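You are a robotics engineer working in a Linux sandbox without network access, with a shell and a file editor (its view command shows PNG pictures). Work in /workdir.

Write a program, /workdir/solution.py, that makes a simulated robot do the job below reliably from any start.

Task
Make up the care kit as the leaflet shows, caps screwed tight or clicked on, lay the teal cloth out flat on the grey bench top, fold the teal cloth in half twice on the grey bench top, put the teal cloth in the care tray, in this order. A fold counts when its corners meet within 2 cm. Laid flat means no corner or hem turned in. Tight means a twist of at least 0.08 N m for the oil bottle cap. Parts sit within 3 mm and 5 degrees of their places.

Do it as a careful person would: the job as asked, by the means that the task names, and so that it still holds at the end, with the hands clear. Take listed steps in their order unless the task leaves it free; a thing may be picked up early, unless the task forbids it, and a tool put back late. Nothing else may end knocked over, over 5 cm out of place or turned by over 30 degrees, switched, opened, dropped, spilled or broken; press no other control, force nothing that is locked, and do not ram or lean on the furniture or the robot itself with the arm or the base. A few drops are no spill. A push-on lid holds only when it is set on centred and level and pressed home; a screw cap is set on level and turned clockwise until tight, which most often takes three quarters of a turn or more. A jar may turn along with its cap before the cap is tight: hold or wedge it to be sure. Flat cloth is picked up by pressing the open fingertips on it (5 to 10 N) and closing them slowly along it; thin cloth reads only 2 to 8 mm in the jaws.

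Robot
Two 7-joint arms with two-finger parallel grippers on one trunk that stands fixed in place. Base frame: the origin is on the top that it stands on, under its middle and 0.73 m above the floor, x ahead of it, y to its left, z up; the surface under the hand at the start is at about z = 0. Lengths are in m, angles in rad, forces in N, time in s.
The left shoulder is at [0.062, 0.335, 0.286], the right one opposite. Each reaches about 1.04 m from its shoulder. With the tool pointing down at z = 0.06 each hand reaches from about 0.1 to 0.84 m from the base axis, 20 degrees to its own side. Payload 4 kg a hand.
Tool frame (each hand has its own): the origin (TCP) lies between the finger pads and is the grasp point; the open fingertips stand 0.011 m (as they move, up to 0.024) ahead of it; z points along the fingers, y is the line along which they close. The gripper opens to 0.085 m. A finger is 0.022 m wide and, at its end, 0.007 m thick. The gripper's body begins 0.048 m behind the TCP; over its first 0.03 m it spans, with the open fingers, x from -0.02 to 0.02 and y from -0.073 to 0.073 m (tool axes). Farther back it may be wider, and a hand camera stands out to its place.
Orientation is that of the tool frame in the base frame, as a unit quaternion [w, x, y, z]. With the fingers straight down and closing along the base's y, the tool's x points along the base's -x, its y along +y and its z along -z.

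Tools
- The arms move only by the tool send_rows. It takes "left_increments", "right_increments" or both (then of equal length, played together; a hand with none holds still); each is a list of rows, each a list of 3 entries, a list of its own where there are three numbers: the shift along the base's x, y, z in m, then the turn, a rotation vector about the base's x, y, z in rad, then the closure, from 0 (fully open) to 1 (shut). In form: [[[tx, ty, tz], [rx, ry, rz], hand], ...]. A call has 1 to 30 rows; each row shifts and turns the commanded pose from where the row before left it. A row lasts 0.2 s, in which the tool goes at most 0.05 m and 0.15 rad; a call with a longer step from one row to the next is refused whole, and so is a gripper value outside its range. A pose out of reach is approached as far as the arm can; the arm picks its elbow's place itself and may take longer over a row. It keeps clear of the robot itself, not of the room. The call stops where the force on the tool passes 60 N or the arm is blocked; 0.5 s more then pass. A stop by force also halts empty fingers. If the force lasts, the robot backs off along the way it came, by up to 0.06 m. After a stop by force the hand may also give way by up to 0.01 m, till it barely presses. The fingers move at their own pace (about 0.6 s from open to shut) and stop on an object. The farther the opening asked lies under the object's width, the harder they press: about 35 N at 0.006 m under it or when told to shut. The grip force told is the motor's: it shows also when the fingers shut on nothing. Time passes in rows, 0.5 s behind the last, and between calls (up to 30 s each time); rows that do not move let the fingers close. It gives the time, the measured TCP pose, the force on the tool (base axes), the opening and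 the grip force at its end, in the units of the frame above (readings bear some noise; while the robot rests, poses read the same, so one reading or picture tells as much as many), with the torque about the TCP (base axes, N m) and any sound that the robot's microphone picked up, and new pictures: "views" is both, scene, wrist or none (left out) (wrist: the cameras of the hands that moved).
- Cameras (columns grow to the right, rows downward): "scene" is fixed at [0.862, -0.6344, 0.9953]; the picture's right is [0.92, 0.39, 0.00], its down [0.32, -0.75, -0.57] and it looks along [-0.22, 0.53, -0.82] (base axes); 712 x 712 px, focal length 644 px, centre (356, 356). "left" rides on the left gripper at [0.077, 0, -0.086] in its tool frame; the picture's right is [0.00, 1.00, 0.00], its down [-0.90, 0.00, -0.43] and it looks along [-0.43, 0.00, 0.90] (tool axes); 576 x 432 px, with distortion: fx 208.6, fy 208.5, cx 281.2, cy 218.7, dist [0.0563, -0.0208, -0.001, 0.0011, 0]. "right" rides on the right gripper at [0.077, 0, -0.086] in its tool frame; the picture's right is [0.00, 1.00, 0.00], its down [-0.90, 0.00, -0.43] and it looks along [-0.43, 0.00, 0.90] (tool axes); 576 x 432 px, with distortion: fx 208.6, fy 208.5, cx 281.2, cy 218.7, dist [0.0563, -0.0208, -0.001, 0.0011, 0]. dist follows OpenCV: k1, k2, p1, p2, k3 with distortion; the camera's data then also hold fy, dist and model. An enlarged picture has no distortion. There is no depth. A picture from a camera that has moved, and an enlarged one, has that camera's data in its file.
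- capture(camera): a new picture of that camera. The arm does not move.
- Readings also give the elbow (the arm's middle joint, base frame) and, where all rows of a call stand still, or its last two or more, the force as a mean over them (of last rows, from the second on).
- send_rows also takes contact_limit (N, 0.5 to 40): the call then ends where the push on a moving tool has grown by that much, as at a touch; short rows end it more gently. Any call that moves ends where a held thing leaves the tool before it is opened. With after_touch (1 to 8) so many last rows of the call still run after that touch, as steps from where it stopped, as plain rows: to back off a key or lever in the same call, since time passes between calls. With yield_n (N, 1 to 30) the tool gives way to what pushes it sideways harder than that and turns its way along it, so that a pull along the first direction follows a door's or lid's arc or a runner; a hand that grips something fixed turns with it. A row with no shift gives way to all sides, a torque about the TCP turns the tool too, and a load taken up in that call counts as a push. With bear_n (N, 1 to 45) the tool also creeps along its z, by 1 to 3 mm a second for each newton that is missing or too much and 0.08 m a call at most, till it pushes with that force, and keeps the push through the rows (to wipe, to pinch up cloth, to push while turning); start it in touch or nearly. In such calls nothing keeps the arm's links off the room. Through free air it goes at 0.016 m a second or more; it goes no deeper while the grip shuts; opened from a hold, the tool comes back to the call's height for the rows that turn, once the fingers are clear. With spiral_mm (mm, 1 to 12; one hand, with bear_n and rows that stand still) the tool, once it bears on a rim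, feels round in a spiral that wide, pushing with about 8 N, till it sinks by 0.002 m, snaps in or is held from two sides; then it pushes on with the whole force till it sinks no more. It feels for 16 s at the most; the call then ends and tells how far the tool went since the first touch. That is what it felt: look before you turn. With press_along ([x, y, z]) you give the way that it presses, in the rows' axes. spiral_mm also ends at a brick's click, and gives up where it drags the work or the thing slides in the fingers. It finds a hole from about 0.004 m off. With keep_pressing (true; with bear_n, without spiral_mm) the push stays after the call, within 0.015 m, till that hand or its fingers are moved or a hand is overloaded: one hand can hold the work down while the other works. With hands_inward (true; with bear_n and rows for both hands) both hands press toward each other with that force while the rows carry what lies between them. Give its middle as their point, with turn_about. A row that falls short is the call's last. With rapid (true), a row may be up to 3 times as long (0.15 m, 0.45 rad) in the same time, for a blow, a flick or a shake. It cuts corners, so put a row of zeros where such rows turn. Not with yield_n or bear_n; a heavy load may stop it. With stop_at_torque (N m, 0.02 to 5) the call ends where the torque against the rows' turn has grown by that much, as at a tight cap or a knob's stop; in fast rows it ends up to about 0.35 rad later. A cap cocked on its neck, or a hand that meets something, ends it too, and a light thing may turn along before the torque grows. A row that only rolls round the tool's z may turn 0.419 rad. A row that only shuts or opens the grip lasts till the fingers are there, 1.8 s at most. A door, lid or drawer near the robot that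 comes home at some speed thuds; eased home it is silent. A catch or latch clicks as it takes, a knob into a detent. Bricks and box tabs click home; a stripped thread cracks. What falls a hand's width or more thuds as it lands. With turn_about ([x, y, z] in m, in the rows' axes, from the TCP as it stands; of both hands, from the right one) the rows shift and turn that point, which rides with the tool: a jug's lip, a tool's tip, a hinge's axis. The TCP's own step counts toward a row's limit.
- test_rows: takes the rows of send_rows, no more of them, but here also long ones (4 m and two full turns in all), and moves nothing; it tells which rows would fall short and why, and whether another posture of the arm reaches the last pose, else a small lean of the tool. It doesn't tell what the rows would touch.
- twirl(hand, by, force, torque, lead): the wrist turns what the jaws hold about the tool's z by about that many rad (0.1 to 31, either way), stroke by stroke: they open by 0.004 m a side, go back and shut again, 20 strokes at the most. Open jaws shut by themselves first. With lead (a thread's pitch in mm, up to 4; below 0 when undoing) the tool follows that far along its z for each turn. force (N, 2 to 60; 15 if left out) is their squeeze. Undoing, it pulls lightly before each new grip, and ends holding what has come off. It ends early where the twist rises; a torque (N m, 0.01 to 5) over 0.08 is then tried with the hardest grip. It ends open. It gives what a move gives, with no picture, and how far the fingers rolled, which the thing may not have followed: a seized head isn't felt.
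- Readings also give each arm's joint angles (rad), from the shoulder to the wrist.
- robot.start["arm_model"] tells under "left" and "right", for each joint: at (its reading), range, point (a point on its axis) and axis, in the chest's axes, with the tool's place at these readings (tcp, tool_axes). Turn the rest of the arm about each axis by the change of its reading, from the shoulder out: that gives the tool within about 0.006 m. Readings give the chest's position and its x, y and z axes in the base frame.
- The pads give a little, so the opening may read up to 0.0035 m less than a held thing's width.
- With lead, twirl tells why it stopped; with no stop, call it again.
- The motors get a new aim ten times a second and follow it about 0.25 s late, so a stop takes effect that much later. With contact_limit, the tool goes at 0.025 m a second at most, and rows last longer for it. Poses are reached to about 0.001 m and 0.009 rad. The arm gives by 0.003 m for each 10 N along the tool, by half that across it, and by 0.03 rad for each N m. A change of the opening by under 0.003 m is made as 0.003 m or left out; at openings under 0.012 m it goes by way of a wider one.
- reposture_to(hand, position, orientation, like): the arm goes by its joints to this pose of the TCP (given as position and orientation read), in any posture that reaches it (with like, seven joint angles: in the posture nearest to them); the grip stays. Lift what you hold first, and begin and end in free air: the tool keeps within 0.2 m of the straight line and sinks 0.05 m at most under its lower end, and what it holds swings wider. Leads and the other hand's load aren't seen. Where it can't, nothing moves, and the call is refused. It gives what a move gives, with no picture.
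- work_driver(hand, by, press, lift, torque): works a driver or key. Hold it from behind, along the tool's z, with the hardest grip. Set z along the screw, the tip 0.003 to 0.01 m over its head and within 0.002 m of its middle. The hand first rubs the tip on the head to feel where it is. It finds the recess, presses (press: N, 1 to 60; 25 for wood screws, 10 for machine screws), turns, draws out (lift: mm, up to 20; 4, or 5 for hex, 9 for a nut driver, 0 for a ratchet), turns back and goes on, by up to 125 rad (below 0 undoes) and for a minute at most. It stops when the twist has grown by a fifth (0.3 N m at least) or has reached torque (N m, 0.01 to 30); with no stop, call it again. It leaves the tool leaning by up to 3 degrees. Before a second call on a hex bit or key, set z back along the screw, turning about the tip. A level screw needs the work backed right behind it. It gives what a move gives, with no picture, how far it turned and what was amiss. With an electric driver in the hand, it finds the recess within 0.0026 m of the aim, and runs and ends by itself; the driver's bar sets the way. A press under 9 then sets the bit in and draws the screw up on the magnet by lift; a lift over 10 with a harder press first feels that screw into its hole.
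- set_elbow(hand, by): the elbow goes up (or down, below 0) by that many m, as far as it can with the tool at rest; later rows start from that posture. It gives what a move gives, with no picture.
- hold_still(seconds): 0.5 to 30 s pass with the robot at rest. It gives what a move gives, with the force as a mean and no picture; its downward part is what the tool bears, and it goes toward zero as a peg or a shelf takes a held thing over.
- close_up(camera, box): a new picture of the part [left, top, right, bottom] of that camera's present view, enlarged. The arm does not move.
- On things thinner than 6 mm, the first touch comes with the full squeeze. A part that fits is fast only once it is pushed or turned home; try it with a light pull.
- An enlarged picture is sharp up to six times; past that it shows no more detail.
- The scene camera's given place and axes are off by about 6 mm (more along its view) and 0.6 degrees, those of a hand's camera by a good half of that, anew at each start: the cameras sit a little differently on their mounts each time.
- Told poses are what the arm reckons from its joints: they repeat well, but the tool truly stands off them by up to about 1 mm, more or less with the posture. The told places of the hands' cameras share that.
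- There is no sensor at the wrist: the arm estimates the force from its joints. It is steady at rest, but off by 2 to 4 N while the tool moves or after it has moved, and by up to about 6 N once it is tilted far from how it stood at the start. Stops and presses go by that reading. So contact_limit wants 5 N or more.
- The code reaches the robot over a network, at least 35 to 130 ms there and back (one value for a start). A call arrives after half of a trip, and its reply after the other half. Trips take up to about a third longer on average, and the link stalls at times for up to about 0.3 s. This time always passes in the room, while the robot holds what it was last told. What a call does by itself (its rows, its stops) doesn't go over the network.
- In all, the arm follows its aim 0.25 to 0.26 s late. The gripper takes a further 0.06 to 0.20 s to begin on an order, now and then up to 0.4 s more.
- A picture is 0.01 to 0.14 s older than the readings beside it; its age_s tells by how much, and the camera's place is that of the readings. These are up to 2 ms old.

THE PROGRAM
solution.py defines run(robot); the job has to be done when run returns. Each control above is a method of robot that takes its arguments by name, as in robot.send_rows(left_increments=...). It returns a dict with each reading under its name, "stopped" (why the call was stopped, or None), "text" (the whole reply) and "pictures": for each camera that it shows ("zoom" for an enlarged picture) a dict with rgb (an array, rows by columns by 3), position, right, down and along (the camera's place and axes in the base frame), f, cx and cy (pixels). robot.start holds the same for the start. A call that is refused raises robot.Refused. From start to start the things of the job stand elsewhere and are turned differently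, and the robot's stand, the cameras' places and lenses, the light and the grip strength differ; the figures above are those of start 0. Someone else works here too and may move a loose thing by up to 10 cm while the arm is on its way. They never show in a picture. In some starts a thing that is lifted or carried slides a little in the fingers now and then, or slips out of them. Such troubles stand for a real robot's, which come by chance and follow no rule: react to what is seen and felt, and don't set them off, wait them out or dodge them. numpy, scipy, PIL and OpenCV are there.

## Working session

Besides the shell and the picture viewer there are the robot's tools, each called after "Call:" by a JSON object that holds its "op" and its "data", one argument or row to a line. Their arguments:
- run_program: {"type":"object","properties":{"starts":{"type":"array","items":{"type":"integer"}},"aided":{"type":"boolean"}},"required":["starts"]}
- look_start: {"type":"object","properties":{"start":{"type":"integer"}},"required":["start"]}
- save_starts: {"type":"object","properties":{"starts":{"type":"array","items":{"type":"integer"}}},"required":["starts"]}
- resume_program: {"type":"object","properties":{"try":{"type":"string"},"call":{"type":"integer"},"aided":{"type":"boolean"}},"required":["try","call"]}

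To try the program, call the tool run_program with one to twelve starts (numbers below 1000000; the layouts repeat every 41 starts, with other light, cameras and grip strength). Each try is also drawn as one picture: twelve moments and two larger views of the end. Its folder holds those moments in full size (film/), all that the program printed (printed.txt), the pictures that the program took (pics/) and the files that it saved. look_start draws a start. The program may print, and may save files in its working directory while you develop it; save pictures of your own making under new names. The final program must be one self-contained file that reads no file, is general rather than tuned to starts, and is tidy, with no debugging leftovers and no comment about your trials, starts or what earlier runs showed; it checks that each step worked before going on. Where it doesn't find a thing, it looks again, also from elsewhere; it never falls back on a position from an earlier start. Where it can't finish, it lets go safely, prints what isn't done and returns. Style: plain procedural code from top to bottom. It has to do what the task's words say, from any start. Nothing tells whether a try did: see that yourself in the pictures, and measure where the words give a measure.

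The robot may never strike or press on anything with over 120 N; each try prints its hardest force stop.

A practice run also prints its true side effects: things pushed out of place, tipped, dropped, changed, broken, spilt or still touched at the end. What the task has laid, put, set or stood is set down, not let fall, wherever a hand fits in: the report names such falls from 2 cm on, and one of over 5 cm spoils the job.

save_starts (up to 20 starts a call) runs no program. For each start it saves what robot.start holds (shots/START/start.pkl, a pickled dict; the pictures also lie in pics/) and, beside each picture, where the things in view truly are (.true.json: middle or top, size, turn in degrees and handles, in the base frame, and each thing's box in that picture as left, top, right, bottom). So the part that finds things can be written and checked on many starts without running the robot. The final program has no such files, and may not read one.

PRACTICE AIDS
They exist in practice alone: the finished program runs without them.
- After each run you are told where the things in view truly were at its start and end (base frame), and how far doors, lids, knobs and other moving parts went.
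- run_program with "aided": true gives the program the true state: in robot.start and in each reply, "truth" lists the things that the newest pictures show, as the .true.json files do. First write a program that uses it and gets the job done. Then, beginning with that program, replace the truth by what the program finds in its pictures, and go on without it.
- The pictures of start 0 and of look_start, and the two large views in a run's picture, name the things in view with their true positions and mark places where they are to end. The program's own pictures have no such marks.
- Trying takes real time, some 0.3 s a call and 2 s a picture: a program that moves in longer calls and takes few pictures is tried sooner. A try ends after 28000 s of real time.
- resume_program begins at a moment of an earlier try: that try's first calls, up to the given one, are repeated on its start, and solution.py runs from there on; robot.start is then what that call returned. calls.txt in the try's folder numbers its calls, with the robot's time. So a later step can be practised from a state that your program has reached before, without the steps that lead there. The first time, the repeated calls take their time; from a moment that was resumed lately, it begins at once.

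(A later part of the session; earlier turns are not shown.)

View /workdir/tmp/m.png

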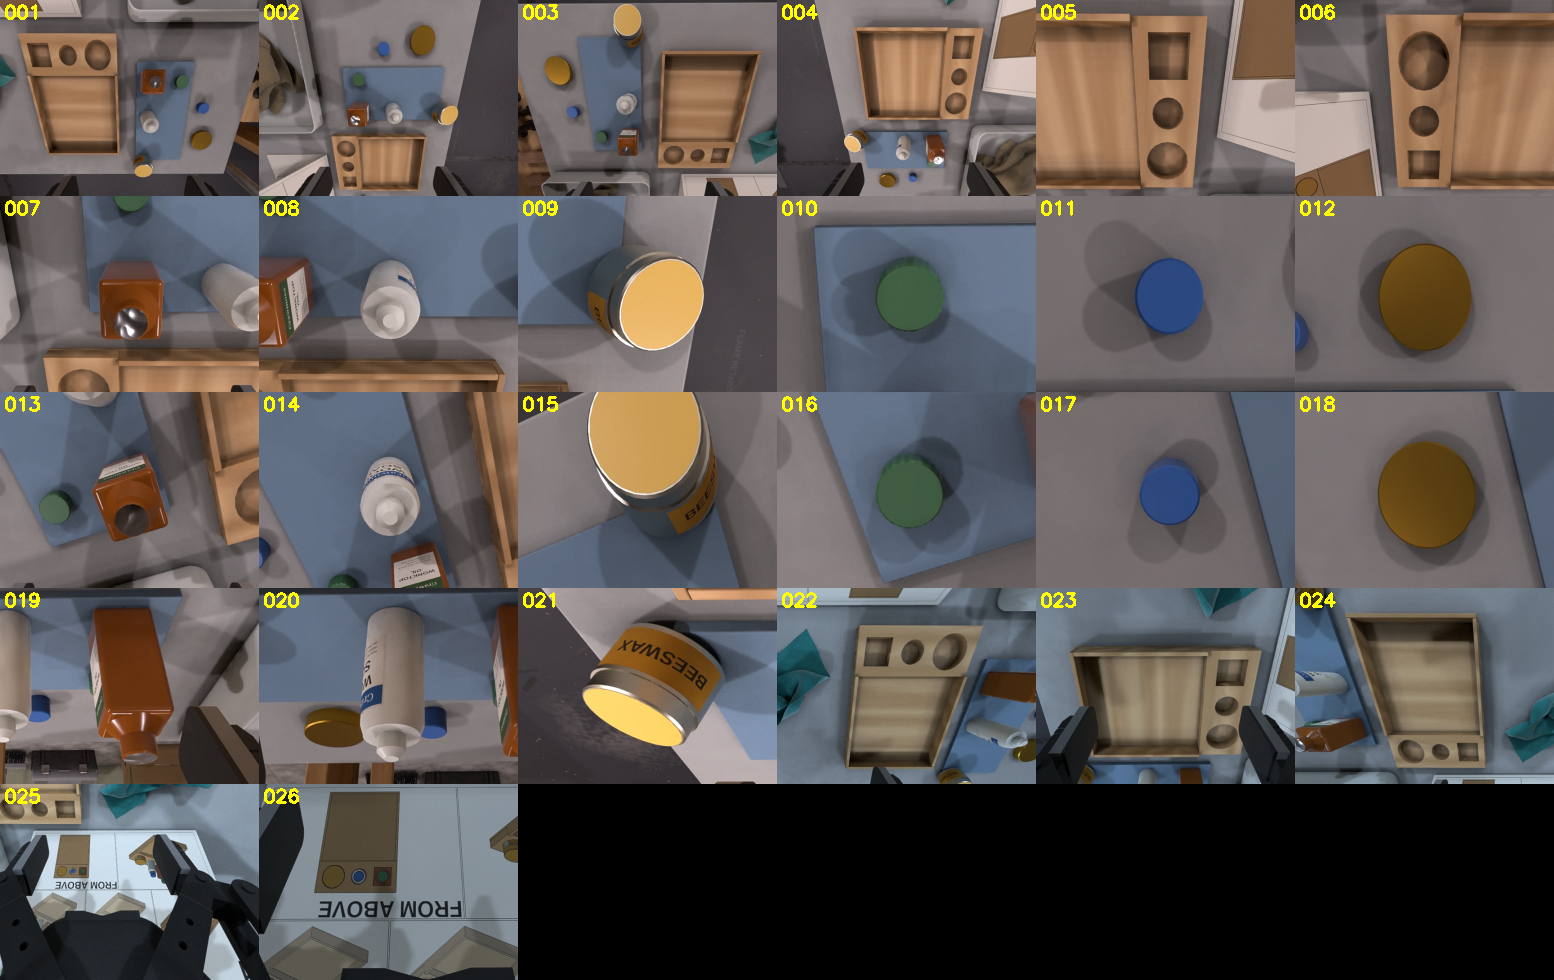

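```bash
cd /workdir && ls && wc -l src/*.py exp/*.py
```

```text
build.sh
exp
lg.sh
mock.py
pics
plans.py
runs
shots
solution.py
src
start0
tmp
tools.py
vs.py
  294 src/a_core.py
  275 src/c_cloth.py
   59 src/z_dev.py
   73 exp/c1.py
   22 exp/c2.py
   24 exp/c3.py
   20 exp/c4.py
   37 exp/c5.py
   69 exp/c6.py
   19 exp/c7.py
  228 exp/cl.py
   39 exp/e1.py
   14 exp/e2.py
   30 exp/k1.py
   21 exp/mv.py
 1224 total
```

```bash
cd /workdir && cat src/a_core.py
```

```text
import numpy as np
import cv2
from scipy import ndimage
from scipy.optimize import least_squares
from scipy.spatial.transform import Rotation

HANDS = ("left", "right")
EX, EY, EZ = np.eye(3)
OPEN = 0.085
SIDE_OF = {"left": 1, "right": -1}
S = {}


class Failed(Exception):
    """A step could not be done."""


# ---------------------------------------------------------------- geometry

def vec(*a):
    return np.array(a, float)


def norm(v):
    return float(np.linalg.norm(v))


def unit(v):
    return np.asarray(v, float) / max(norm(v), 1e-12)


def rot(v):
    return cv2.Rodrigues(np.array(v, float))[0]


def rotvec(R):
    return Rotation.from_matrix(R).as_rotvec()


def wrap(a):
    return (a + np.pi) % (2 * np.pi) - np.pi


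def heading(a):
    return vec(np.cos(a), np.sin(a), 0)


def bearing(v):
    return float(np.arctan2(v[1], v[0]))


def at(p, z):
    return vec(p[0], p[1], z)


def frame(z, y):
    """Axes (as columns) with the given z and with y as near to the given one as can be."""
    z = unit(z)
    x = unit(np.cross(y, z))
    return np.column_stack([x, np.cross(z, x), z])


def down(yaw, lean=0.0):
    """Tool pointing down, its camera looking along the heading yaw; lean swings the fingers that way."""
    return frame(-EZ * np.cos(lean) + heading(yaw) * np.sin(lean), heading(yaw + np.pi / 2))


def yaw_of(R):
    return bearing(R[:, 1]) - np.pi / 2


# ---------------------------------------------------------------- motion

def note(reply):
    """Keeps the readings of a reply."""
    for h in HANDS:
        if h + "_position" in reply:
            w, x, y, z = reply[h + "_orientation"]
            S[h].update(p=vec(*reply[h + "_position"]), R=Rotation.from_quat([x, y, z, w]).as_matrix(),
                        gap=reply[h + "_finger_gap"], force=vec(*reply[h + "_contact_force"]),
                        q=vec(*reply[h + "_joint angles"]))
    return reply


def resync(h):
    """Takes the measured pose as the commanded one."""
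    S[h].update(aim=S[h]["p"].copy(), aim_R=S[h]["R"].copy())


def begin(robot):
    S.update(robot=robot, first=robot.start, left={}, right={}, scene={})
    note(robot.start)
    for h in HANDS:
        S[h]["grip"] = closure(S[h]["gap"])
        resync(h)


def closure(gap):
    return float(np.clip(1 - gap / OPEN, 0, 1))


def reach_of_tips(gap):
    """How far the fingertips stand ahead of the TCP."""
    return 0.024 - 0.013 * (gap / OPEN) ** 2.6


def shoulder(h):
    return vec(0.06, 0.33 * SIDE_OF[h], 0.286)


def turn_between(h, p0, R0, roll, p1, R1):
    """Splits a turn into a swing of the tool's z and a roll round it that the last wrist joint allows."""
    axis = np.cross(R0[:, 2], R1[:, 2])
    swing = unit(axis) * np.arctan2(norm(axis), R0[:, 2] @ R1[:, 2])
    twist = float(rotvec((rot(swing) @ R0).T @ R1)[2])
    swept = wrap(bearing(p1 - 0.31 * R1[:, 2] - shoulder(h)) - bearing(p0 - 0.31 * R0[:, 2] - shoulder(h)))
    ends = [(roll + SIDE_OF[h] * (t + swept), t) for t in (twist, twist - 2 * np.pi, twist + 2 * np.pi)]
    end, twist = min(ends, key=lambda e: 20 * max(0, abs(e[0]) - 3.0) + abs(e[1]))
    return swing, twist, end


def roll_along(h, poses):
    """The largest angle of the last wrist joint, and all its turning, on a way through these poses."""
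    p, R, roll = S[h]["aim"], S[h]["aim_R"], S[h]["q"][6]
    most, turns = 0.0, []
    for p1, R1 in poses:
        _, twist, roll = turn_between(h, p, R, roll, p1, R1)
        p, R, most = p1, R1, max(most, abs(roll))
        turns.append(abs(twist))
    return most, turns


def arm_span(h, p, R):
    """From the shoulder to the wrist."""
    return norm(p - 0.31 * R[:, 2] - shoulder(h))


def leaned(h, p, R, axis=None):
    """The axes R, leaned no more than it takes to reach p with a bent elbow."""
    if axis is None:
        axis = unit(np.cross(p - shoulder(h), EZ))
    options = [rot(axis * a) @ R for a in sorted(np.radians(np.arange(-40, 41, 2)), key=abs)]
    return min(options, key=lambda option: max(arm_span(h, p, option), 0.69))


def rows_for(legs, coarse=False):
    """Poses for legs such as {"left": (position, axes, gap), "speed": m a second}; None keeps what is."""
    hands = [h for h in HANDS if any(h in leg for leg in legs)]
    state = {h: [S[h]["aim"], S[h]["aim_R"], S[h]["grip"], S[h]["q"][6]] for h in hands}
    poses = {h: [] for h in hands}
    for leg in legs:
        parts, n = {}, leg.get("rows", 1)
        for h in hands:
            p0, R0, g0, roll = state[h]
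            p1, R1, gap = (tuple(leg.get(h, ())) + (None,) * 3)[:3]
            p1, R1 = (p0 if p1 is None else vec(*p1)), (R0 if R1 is None else R1)
            g1 = g0 if gap is None else closure(gap)
            swing, twist, roll = turn_between(h, p0, R0, roll, p1, R1)
            n = max(n, norm(p1 - p0) / (0.2 * leg.get("speed", 0.24)), np.hypot(norm(swing), twist) / 0.147)
            parts[h], state[h] = (p0, p1, R0, swing, twist, g0, g1), [p1, R1, g1, roll]
        n = int(np.ceil(min(n / 6, 4) if coarse else n - 1e-6))
        for h, (p0, p1, R0, swing, twist, g0, g1) in parts.items():
            for t in np.arange(1, n + 1) / n:
                g = g0 + t * (g1 - g0) if leg.get("ease") else g1
                poses[h].append((p0 + t * (p1 - p0), rot(t * swing) @ R0 @ rot(EZ * t * twist), g))
    return poses


def increments(poses):
    rows = {}
    for h, path in poses.items():
        before = [(S[h]["aim"], S[h]["aim_R"], 0)] + path
        rows[h + "_increments"] = [[(p - p0).tolist(), rotvec(R @ R0.T).tolist(), float(np.clip(g, 0, 1))]
                                   for (p0, R0, _), (p, R, g) in zip(before, path)]
    return rows


def reachable(*legs):
    try:
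        text = S["robot"].test_rows(**increments(rows_for(legs, coarse=True)))["text"]
    except S["robot"].Refused as refusal:
        text = "fall short " + str(refusal)
    trace("test", text)
    return "fall short" not in text


def miss(h):
    """How far the hand is from its commanded pose, a turn counting as the way it makes 0.15 m off."""
    return max(norm(S[h]["p"] - S[h]["aim"]), 0.15 * norm(rotvec(S[h]["R"] @ S[h]["aim_R"].T)))


def move(*legs, **options):
    """Plays the legs one after the other; gives the last reply, with "done" if nothing stopped them."""
    poses = rows_for(legs)
    count = len(next(iter(poses.values())))
    for first in range(0, count, 30):
        part = {h: path[first:first + 30] for h, path in poses.items()}
        reply = note(S["robot"].send_rows(**increments(part), **options))
        for h, path in part.items():
            S[h].update(zip(("aim", "aim_R", "grip"), path[-1]))
        if not reply["stopped"] and "bear_n" not in options and max(map(miss, part)) > 0.003:
            reply = note(S["robot"].send_rows(**increments({h: path[-1:] for h, path in part.items()})))
        reply["done"] = not reply["stopped"] and ("bear_n" in options or max(map(miss, part)) < 0.014)
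        trace("move", reply, poses)
        for h in part:
            if reply["stopped"] or "bear_n" in options or (miss(h) > 0.002 and norm(S[h]["force"]) < 8):
                resync(h)
        if not reply["done"]:
            break
    return reply


def go(h, p=None, R=None, gap=None, speed=0.24, **options):
    return move({h: (p, R, gap), "speed": speed}, **options)


# ---------------------------------------------------------------- pictures

def view_of(camera, pic):
    """A picture with its camera's place, corrected by what is known of the mount."""
    v = dict(rgb=pic["rgb"], camera=camera, f=pic["f"], fy=pic.get("fy", pic["f"]), cx=pic["cx"], cy=pic["cy"],
             dist=pic.get("dist"), told_p=vec(*pic["position"]),
             told_R=Rotation.from_matrix(np.column_stack([pic["right"], pic["down"], pic["along"]])).as_matrix())
    if camera in HANDS:
        v.update(tcp=S[camera]["p"].copy(), tool=S[camera]["R"].copy(), gap=S[camera]["gap"])
    return mounted(v, S[camera].get("mount", np.zeros(6)))


def mounted(v, mount):
    return dict(v, p=v["told_p"] + v["told_R"] @ mount[:3], R=v["told_R"] @ rot(mount[3:]))


def project(v, points):
    q = (np.asarray(points, float) - v["p"]) @ v["R"]
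    z = np.maximum(q[..., 2], 1e-3)
    x, y = q[..., 0] / z, q[..., 1] / z
    if v["dist"] is not None:
        k1, k2, p1, p2, _ = v["dist"]
        r2 = np.minimum(x * x + y * y, 3.0)
        s = 1 + k1 * r2 + k2 * r2 * r2
        x, y = x * s + 2 * p1 * x * y + p2 * (r2 + 2 * x * x), y * s + p1 * (r2 + 2 * y * y) + 2 * p2 * x * y
    return np.stack([v["f"] * x + v["cx"] - 0.5, v["fy"] * y + v["cy"] - 0.5], -1)


def ray(v, pixel):
    return unit(v["R"] @ vec((pixel[0] + 0.5 - v["cx"]) / v["f"], (pixel[1] + 0.5 - v["cy"]) / v["fy"], 1))


def camera_now(camera):
    """The camera's whole view as it stands now, without a picture."""
    first = S["first"]
    v = view_of(camera, first["pictures"][camera])
    if camera in HANDS:
        w, x, y, z = first[camera + "_orientation"]
        turn = S[camera]["R"] @ Rotation.from_quat([x, y, z, w]).as_matrix().T
        v["told_p"] = S[camera]["p"] + turn @ (v["told_p"] - vec(*first[camera + "_position"]))
        v["told_R"] = turn @ v["told_R"]
    return mounted(v, np.zeros(6))


def snap(camera, centre, radius, height=None):
    """An enlarged picture of a ball round centre, or of a drum of that half height."""
    v = camera_now(camera)
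    if height is None:
        across = frame(centre - v["p"], v["R"][:, 1])
        rim = [centre + radius * across @ heading(a) for a in np.arange(12) * np.pi / 6]
    else:
        rim = [centre + radius * heading(a) + EZ * z for a in np.arange(12) * np.pi / 6 for z in (-height, height)]
    uv = project(v, rim)
    size = vec(v["rgb"].shape[1], v["rgb"].shape[0])
    low, high = np.clip(uv.min(0), 0, size), np.clip(uv.max(0), 0, size)
    half = np.minimum(np.maximum((high - low) / 2, size / 12), size / 2)
    middle = np.clip((low + high) / 2, half, size - half)
    box = [int(round(b)) for b in (*(middle - half), *(middle + half))]
    reply = note(S["robot"].close_up(camera=camera, box=box))
    v = view_of(camera, reply["pictures"]["zoom"])
    trace("snap", reply, v)
    return v


def hand_for_eye(h, eye, R):
    """Where the TCP has to be for the hand's camera to be at eye."""
    return vec(*eye) - R @ vec(0.077, 0, -0.086)


def plan_view(v, centre, half, z=0.0, pitch=0.001, image=None):
    """The picture redrawn on the level z: rows run along x, columns along y. Also gives what was in view."""
    n = int(round(2 * half / pitch))
    steps = (np.arange(n) + 0.5) * pitch - half
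    x, y = np.meshgrid(centre[0] + steps, centre[1] + steps, indexing="ij")
    uv = project(v, np.stack([x, y, np.full_like(x, z)], -1)).astype(np.float32)
    image = v["rgb"] if image is None else image
    seen = cv2.remap(np.ones(image.shape[:2], np.uint8), uv[..., 0], uv[..., 1], cv2.INTER_NEAREST) > 0
    return cv2.remap(image, uv[..., 0], uv[..., 1], cv2.INTER_LINEAR), seen
```

```bash
cd /workdir && cat src/z_dev.py && cat exp/k1.py && cat tools.py && cat vs.py && cat lg.sh && cat build.sh
```

```text
# ---- development helpers
import time, pickle, os
from PIL import Image
T0=time.time(); CNT=[0]; TRUTH={}
def fmt(x):
    if isinstance(x,np.ndarray): return str(np.round(x,4).tolist())
    if isinstance(x,(float,np.floating)): return str(round(float(x),4))
    if isinstance(x,(list,tuple)): return '('+' '.join(fmt(y) for y in x)+')'
    if isinstance(x,dict): return '{'+' '.join(str(k)+':'+fmt(y) for k,y in x.items())+'}'
    return str(x)
def log(*a):
    with open('log.txt','a') as f: f.write(' '.join(fmt(x) for x in a)+'\n')
def keep_truth(reply):
    for t in reply.get('truth') or []:
        TRUTH[t['name']+(' top' if 'top' in t and t['name']=='care tray' else '')]=t
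def trace(kind,*a):
    if kind=='move':
        reply,poses=a; off={h:miss(h)>0.014 for h in poses}
        keep_truth(reply)
        extra=reply['text'].split('chest axes')[1].split('\n',1)[1:]
        log('  mv t=%.1f w=%d'%(reply['clock'],time.time()-T0),*[(h[0],len(poses[h]),S[h]['p'],'e',np.round(1000*(S[h]['p']-S[h]['aim']),1),'gap',S[h]['gap'],'F',S[h]['force'],'q7',S[h]['q'][6],'OFF' if off[h] else '') for h in poses],*[e[:400].replace('\n',' ') for e in extra if not e.startswith('stops so far') or reply['stopped']])
    elif kind=='snap':
        reply,v=a
        keep_truth(reply)
        CNT[0]+=1; v['id']=CNT[0]
        ok,buf=cv2.imencode('.png',v['rgb'][...,::-1]); open('v%03d.png'%CNT[0],'wb').write(buf.tobytes())
        pickle.dump(dict({k:x for k,x in v.items() if k!='rgb'},truth=dict(TRUTH)),open('v%03d.pkl'%CNT[0],'wb'))
        log('  snap',CNT[0],v['camera'])
    elif kind=='test':
        if 'every row' not in a[0]: log('  test',a[0][:330].replace('\n',' '))
    elif kind=='img':
        Image.fromarray(a[1]).save('d%03d_%s.png'%(CNT[0],a[0]))
    else: log(kind,*a)
IDS={(0.4754, 0.432, 0.3127): 0, (0.3919, 0.5143, 0.3505): 1, (0.4647, 0.5045, 0.2773): 2, (0.3949, 0.3744, 0.3131): 3, (0.4372, 0.4503, 0.3449): 4, (0.4168, 0.3496, 0.292): 5, (0.4627, 0.4927, 0.2627): 6, (0.4794, 0.5658, 0.2987): 7, (0.442, 0.4768, 0.2466): 8, (0.4069, 0.477, 0.3294): 9, (0.4994, 0.4907, 0.326): 10, (0.4241, 0.5352, 0.335): 11, (0.4317, 0.4536, 0.2793): 12, (0.516, 0.4579, 0.2992): 13, (0.4185, 0.4665, 0.3023): 14, (0.4406, 0.4909, 0.2819): 15, (0.4945, 0.5117, 0.2654): 16, (0.4664, 0.5258, 0.2838): 17, (0.2601, 0.7613, 0.2477): 18, (0.4245, 0.4613, 0.2662): 19, (0.4976, 0.4952, 0.251): 20, (0.4447, 0.4432, 0.2562): 21, (0.3929, 0.427, 0.3225): 22, (0.4583, 0.5027, 0.334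): 23, (0.4159, 0.4688, 0.2643): 24, (0.4575, 0.5974, 0.2679): 25, (0.4112, 0.4731, 0.278): 26, (0.3949, 0.4362, 0.3239): 27, (0.4059, 0.4524, 0.288): 28, (0.3978, 0.3708, 0.3398): 29}
def start_id(): return IDS.get(tuple(S["robot"].start["left_position"]),-1)

def dev_begin(robot):
    if 'left_position' not in robot.start or 'right_position' not in robot.start: robot.start.update(robot.hold_still(seconds=0.5))
    begin(robot); keep_truth(robot.start); S['sid']=start_id()
    if not all(c in (robot.start.get('pictures') or {}) for c in ('left','right','scene')):
        pics={}
        for c in ('left','right','scene'):
            r=note(robot.capture(camera=c)); pics[c]=r['pictures'][c]; keep_truth(r)
        S['first']=dict(note(robot.hold_still(seconds=0.5)),pictures=pics)
    for h in HANDS:
        if S[h]['gap']<0.012: S[h]['grip']=1.0
def show(P,marks=(),text=''):
    v=S['dbg']; centre=WORK; half=0.4
    img,_=plan_view(v,centre,half,0.003); img=np.clip(img*(130/max(np.median(img[img>0]),1)),0,255).astype(np.uint8)
    def px(k): q=((vec(*k[:2])-centre[:2]+half)*1000).astype(int); return int(q[1]),int(q[0])
    t=TRUTH.get('teal cloth'); text='%d %s A%.2f'%(S['sid'],text,spread(P))
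    if t:
        for i,k in enumerate(t['own_corners']):
            cv2.circle(img,px(k),5,(255,0,0),2); cv2.putText(img,'%d'%i,(px(k)[0]+5,px(k)[1]),0,0.9,(255,255,0),2)
        log('TRUTH',text,t['own_corners'],t['lies_open'],t['top_z']); text+=' o%.2f'%(t['lies_open'])
    for m in marks: cv2.circle(img,px(m),9,(255,255,255),3)
    img=np.ascontiguousarray(img[190:620,180:660]); cv2.putText(img,text,(3,425),0,1.0,(255,255,255),2)
    trace('img','plan',img)
def eye_to(h,eye,R,gap=OPEN):
    return move({h:(hand_for_eye(h,eye,R),R,gap)})
def run(robot):
    dev_begin(robot); sid=S['sid']; h='left'
    move({'right':([0.42,-0.25,0.33],),'left':(at(S[h]['p'],0.33),)})
    if abs(S[h]['q'][0]-0.5)>0.8 or S[h]['q'][6]>0:
        R=down(-np.pi); x,y,z,w=Rotation.from_matrix(R).as_quat()
        r=note(robot.reposture_to(hand=h,position=[0.5,0.42,0.33],orientation=[w,x,y,z],like=[0.4,0.4,0.5,1.5,-0.2,1.3,0.3])); resync(h); log(r['text'][-300:],S[h]['q'])
    for eye,yaw in (((0.47,0.42,0.40),0),((0.53,0.55,0.40),-np.pi/2),((0.60,0.42,0.40),-np.pi),((0.53,0.27,0.40),-1.5*np.pi)):
        eye_to(h,eye,down(yaw)); log('Q',S[h]['q']); v=snap(h,vec(0.55,0.42,0.0),0.28,0.0)
        for c in ('left','scene','right'):
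            if not yaw: keep_truth(robot.capture(camera=c))
    t=TRUTH['care tray']; c=at(t['centre'],0.03)-0.095*unit(at(vec(*TRUTH['care tray top']['top'])-t['centre'],0))
    for yaw in (-1.5*np.pi,-np.pi/2):
        eye_to(h,at(c-0.04*heading(yaw),0.25),down(yaw)); snap(h,c,0.11,0.0)
    for yaw in (-np.pi/2,-np.pi*1.1):
      for name in ('worktop oil bottle','wood soap bottle','beeswax tin','oil bottle cap','soap bottle cap','beeswax tin lid'):
        t=TRUTH[name]; c=vec(*t['centre'])
        eye=at(c-0.06*heading(yaw),0.26); eye[0]=min(eye[0],0.63); eye[1]=min(eye[1],0.60)
        eye_to(h,eye,down(yaw)); snap(h,c,0.55*norm(t['size'])+0.008)
    if sid==7:
        for yaw,eye in ((-np.pi/2,(0.54,0.74,0.2)),):
            R=down(-1.5*np.pi,0.9); eye_to(h,(0.54,0.33,0.3),down(-1.5*np.pi)); eye_to(h,(0.54,0.22,0.2),down(-1.5*np.pi,0.5)); 
            for name in ('worktop oil bottle','wood soap bottle','beeswax tin'):
                t=TRUTH[name]; snap(h,vec(*t['centre']),0.55*norm(t['size']))
    R=down(-np.pi); eye_to(h,(0.58,0.5,0.42),R)
    h='right'
    for eye,yaw in (((0.44,0.12,0.34),0),((0.52,0.10,0.30),-1.5*np.pi),((0.57,0.15,0.34),-np.pi)):
        eye_to(h,eye,down(yaw)); snap(h,at(TRUTH['care tray']['centre'],0.02),0.18,0.0)
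    if sid==7: snap(h,vec(0.27,0.11,0.13),0.25); snap(h,vec(0.30,0.18,0.08),0.09)
import numpy as np, cv2, json, pickle, glob
from PIL import Image
def montage(ims, cols, out, scale=1.0, labels=None):
    ims=[cv2.resize(i,None,fx=scale,fy=scale,interpolation=cv2.INTER_AREA if scale<1 else cv2.INTER_CUBIC) if scale!=1 else i.copy() for i in ims]
    h=max(i.shape[0] for i in ims); w=max(i.shape[1] for i in ims)
    rows=(len(ims)+cols-1)//cols
    M=np.zeros((rows*h,cols*w,3),np.uint8)
    for k,i in enumerate(ims):
        i=np.ascontiguousarray(i)
        if labels is not None: cv2.putText(i,str(labels[k]),(4,18),0,0.6,(255,255,0),2)
        M[k//cols*h:k//cols*h+i.shape[0],k%cols*w:k%cols*w+i.shape[1]]=i
    Image.fromarray(M).save(out)
def start(n): return pickle.load(open(f'/workdir/shots/{n}/start.pkl','rb'))
def truth(n):
    d={}
    for c in ('left','right','scene'):
        for t in json.load(open(f'/workdir/shots/{n}/pics/000_{c}.true.json'))['things']:
            nm=t['name']+(' top' if 'top' in t and t['name']=='care tray' else '')
            d[nm]=t
    return d
def rd(p): return np.array(Image.open(p).convert('RGB'))
import sys
from tools import *
fs=sorted(glob.glob('runs/%s*/v*.png'%sys.argv[1]))
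if len(sys.argv)>4: fs=[f for f in fs if int(f[-7:-4]) in eval(sys.argv[4])]
ims=[rd(f) for f in fs]
ims=[cv2.resize(i,(435,435)) if i.shape[0]==712 else i for i in ims]
ims=[np.clip(i*(110/max(np.median(i),40))**0.7,0,255).astype(np.uint8) for i in ims]
montage(ims,int(sys.argv[2]),'tmp/m.png',float(sys.argv[3]),[f[-7:-4] for f in fs])
#!/bin/bash
for f in /workdir/runs/$1*/log.txt; do echo "== $f"; grep "OFF\|stop\|^[A-Za-z]" $f | grep -v "changed by as much" | cut -c1-${2:-300}; done
#!/bin/bash
cd /workdir; cat src/*.py "$@" > solution.py; python3 -c "import ast;ast.parse(open('solution.py').read())"; wc -l solution.py; date
```

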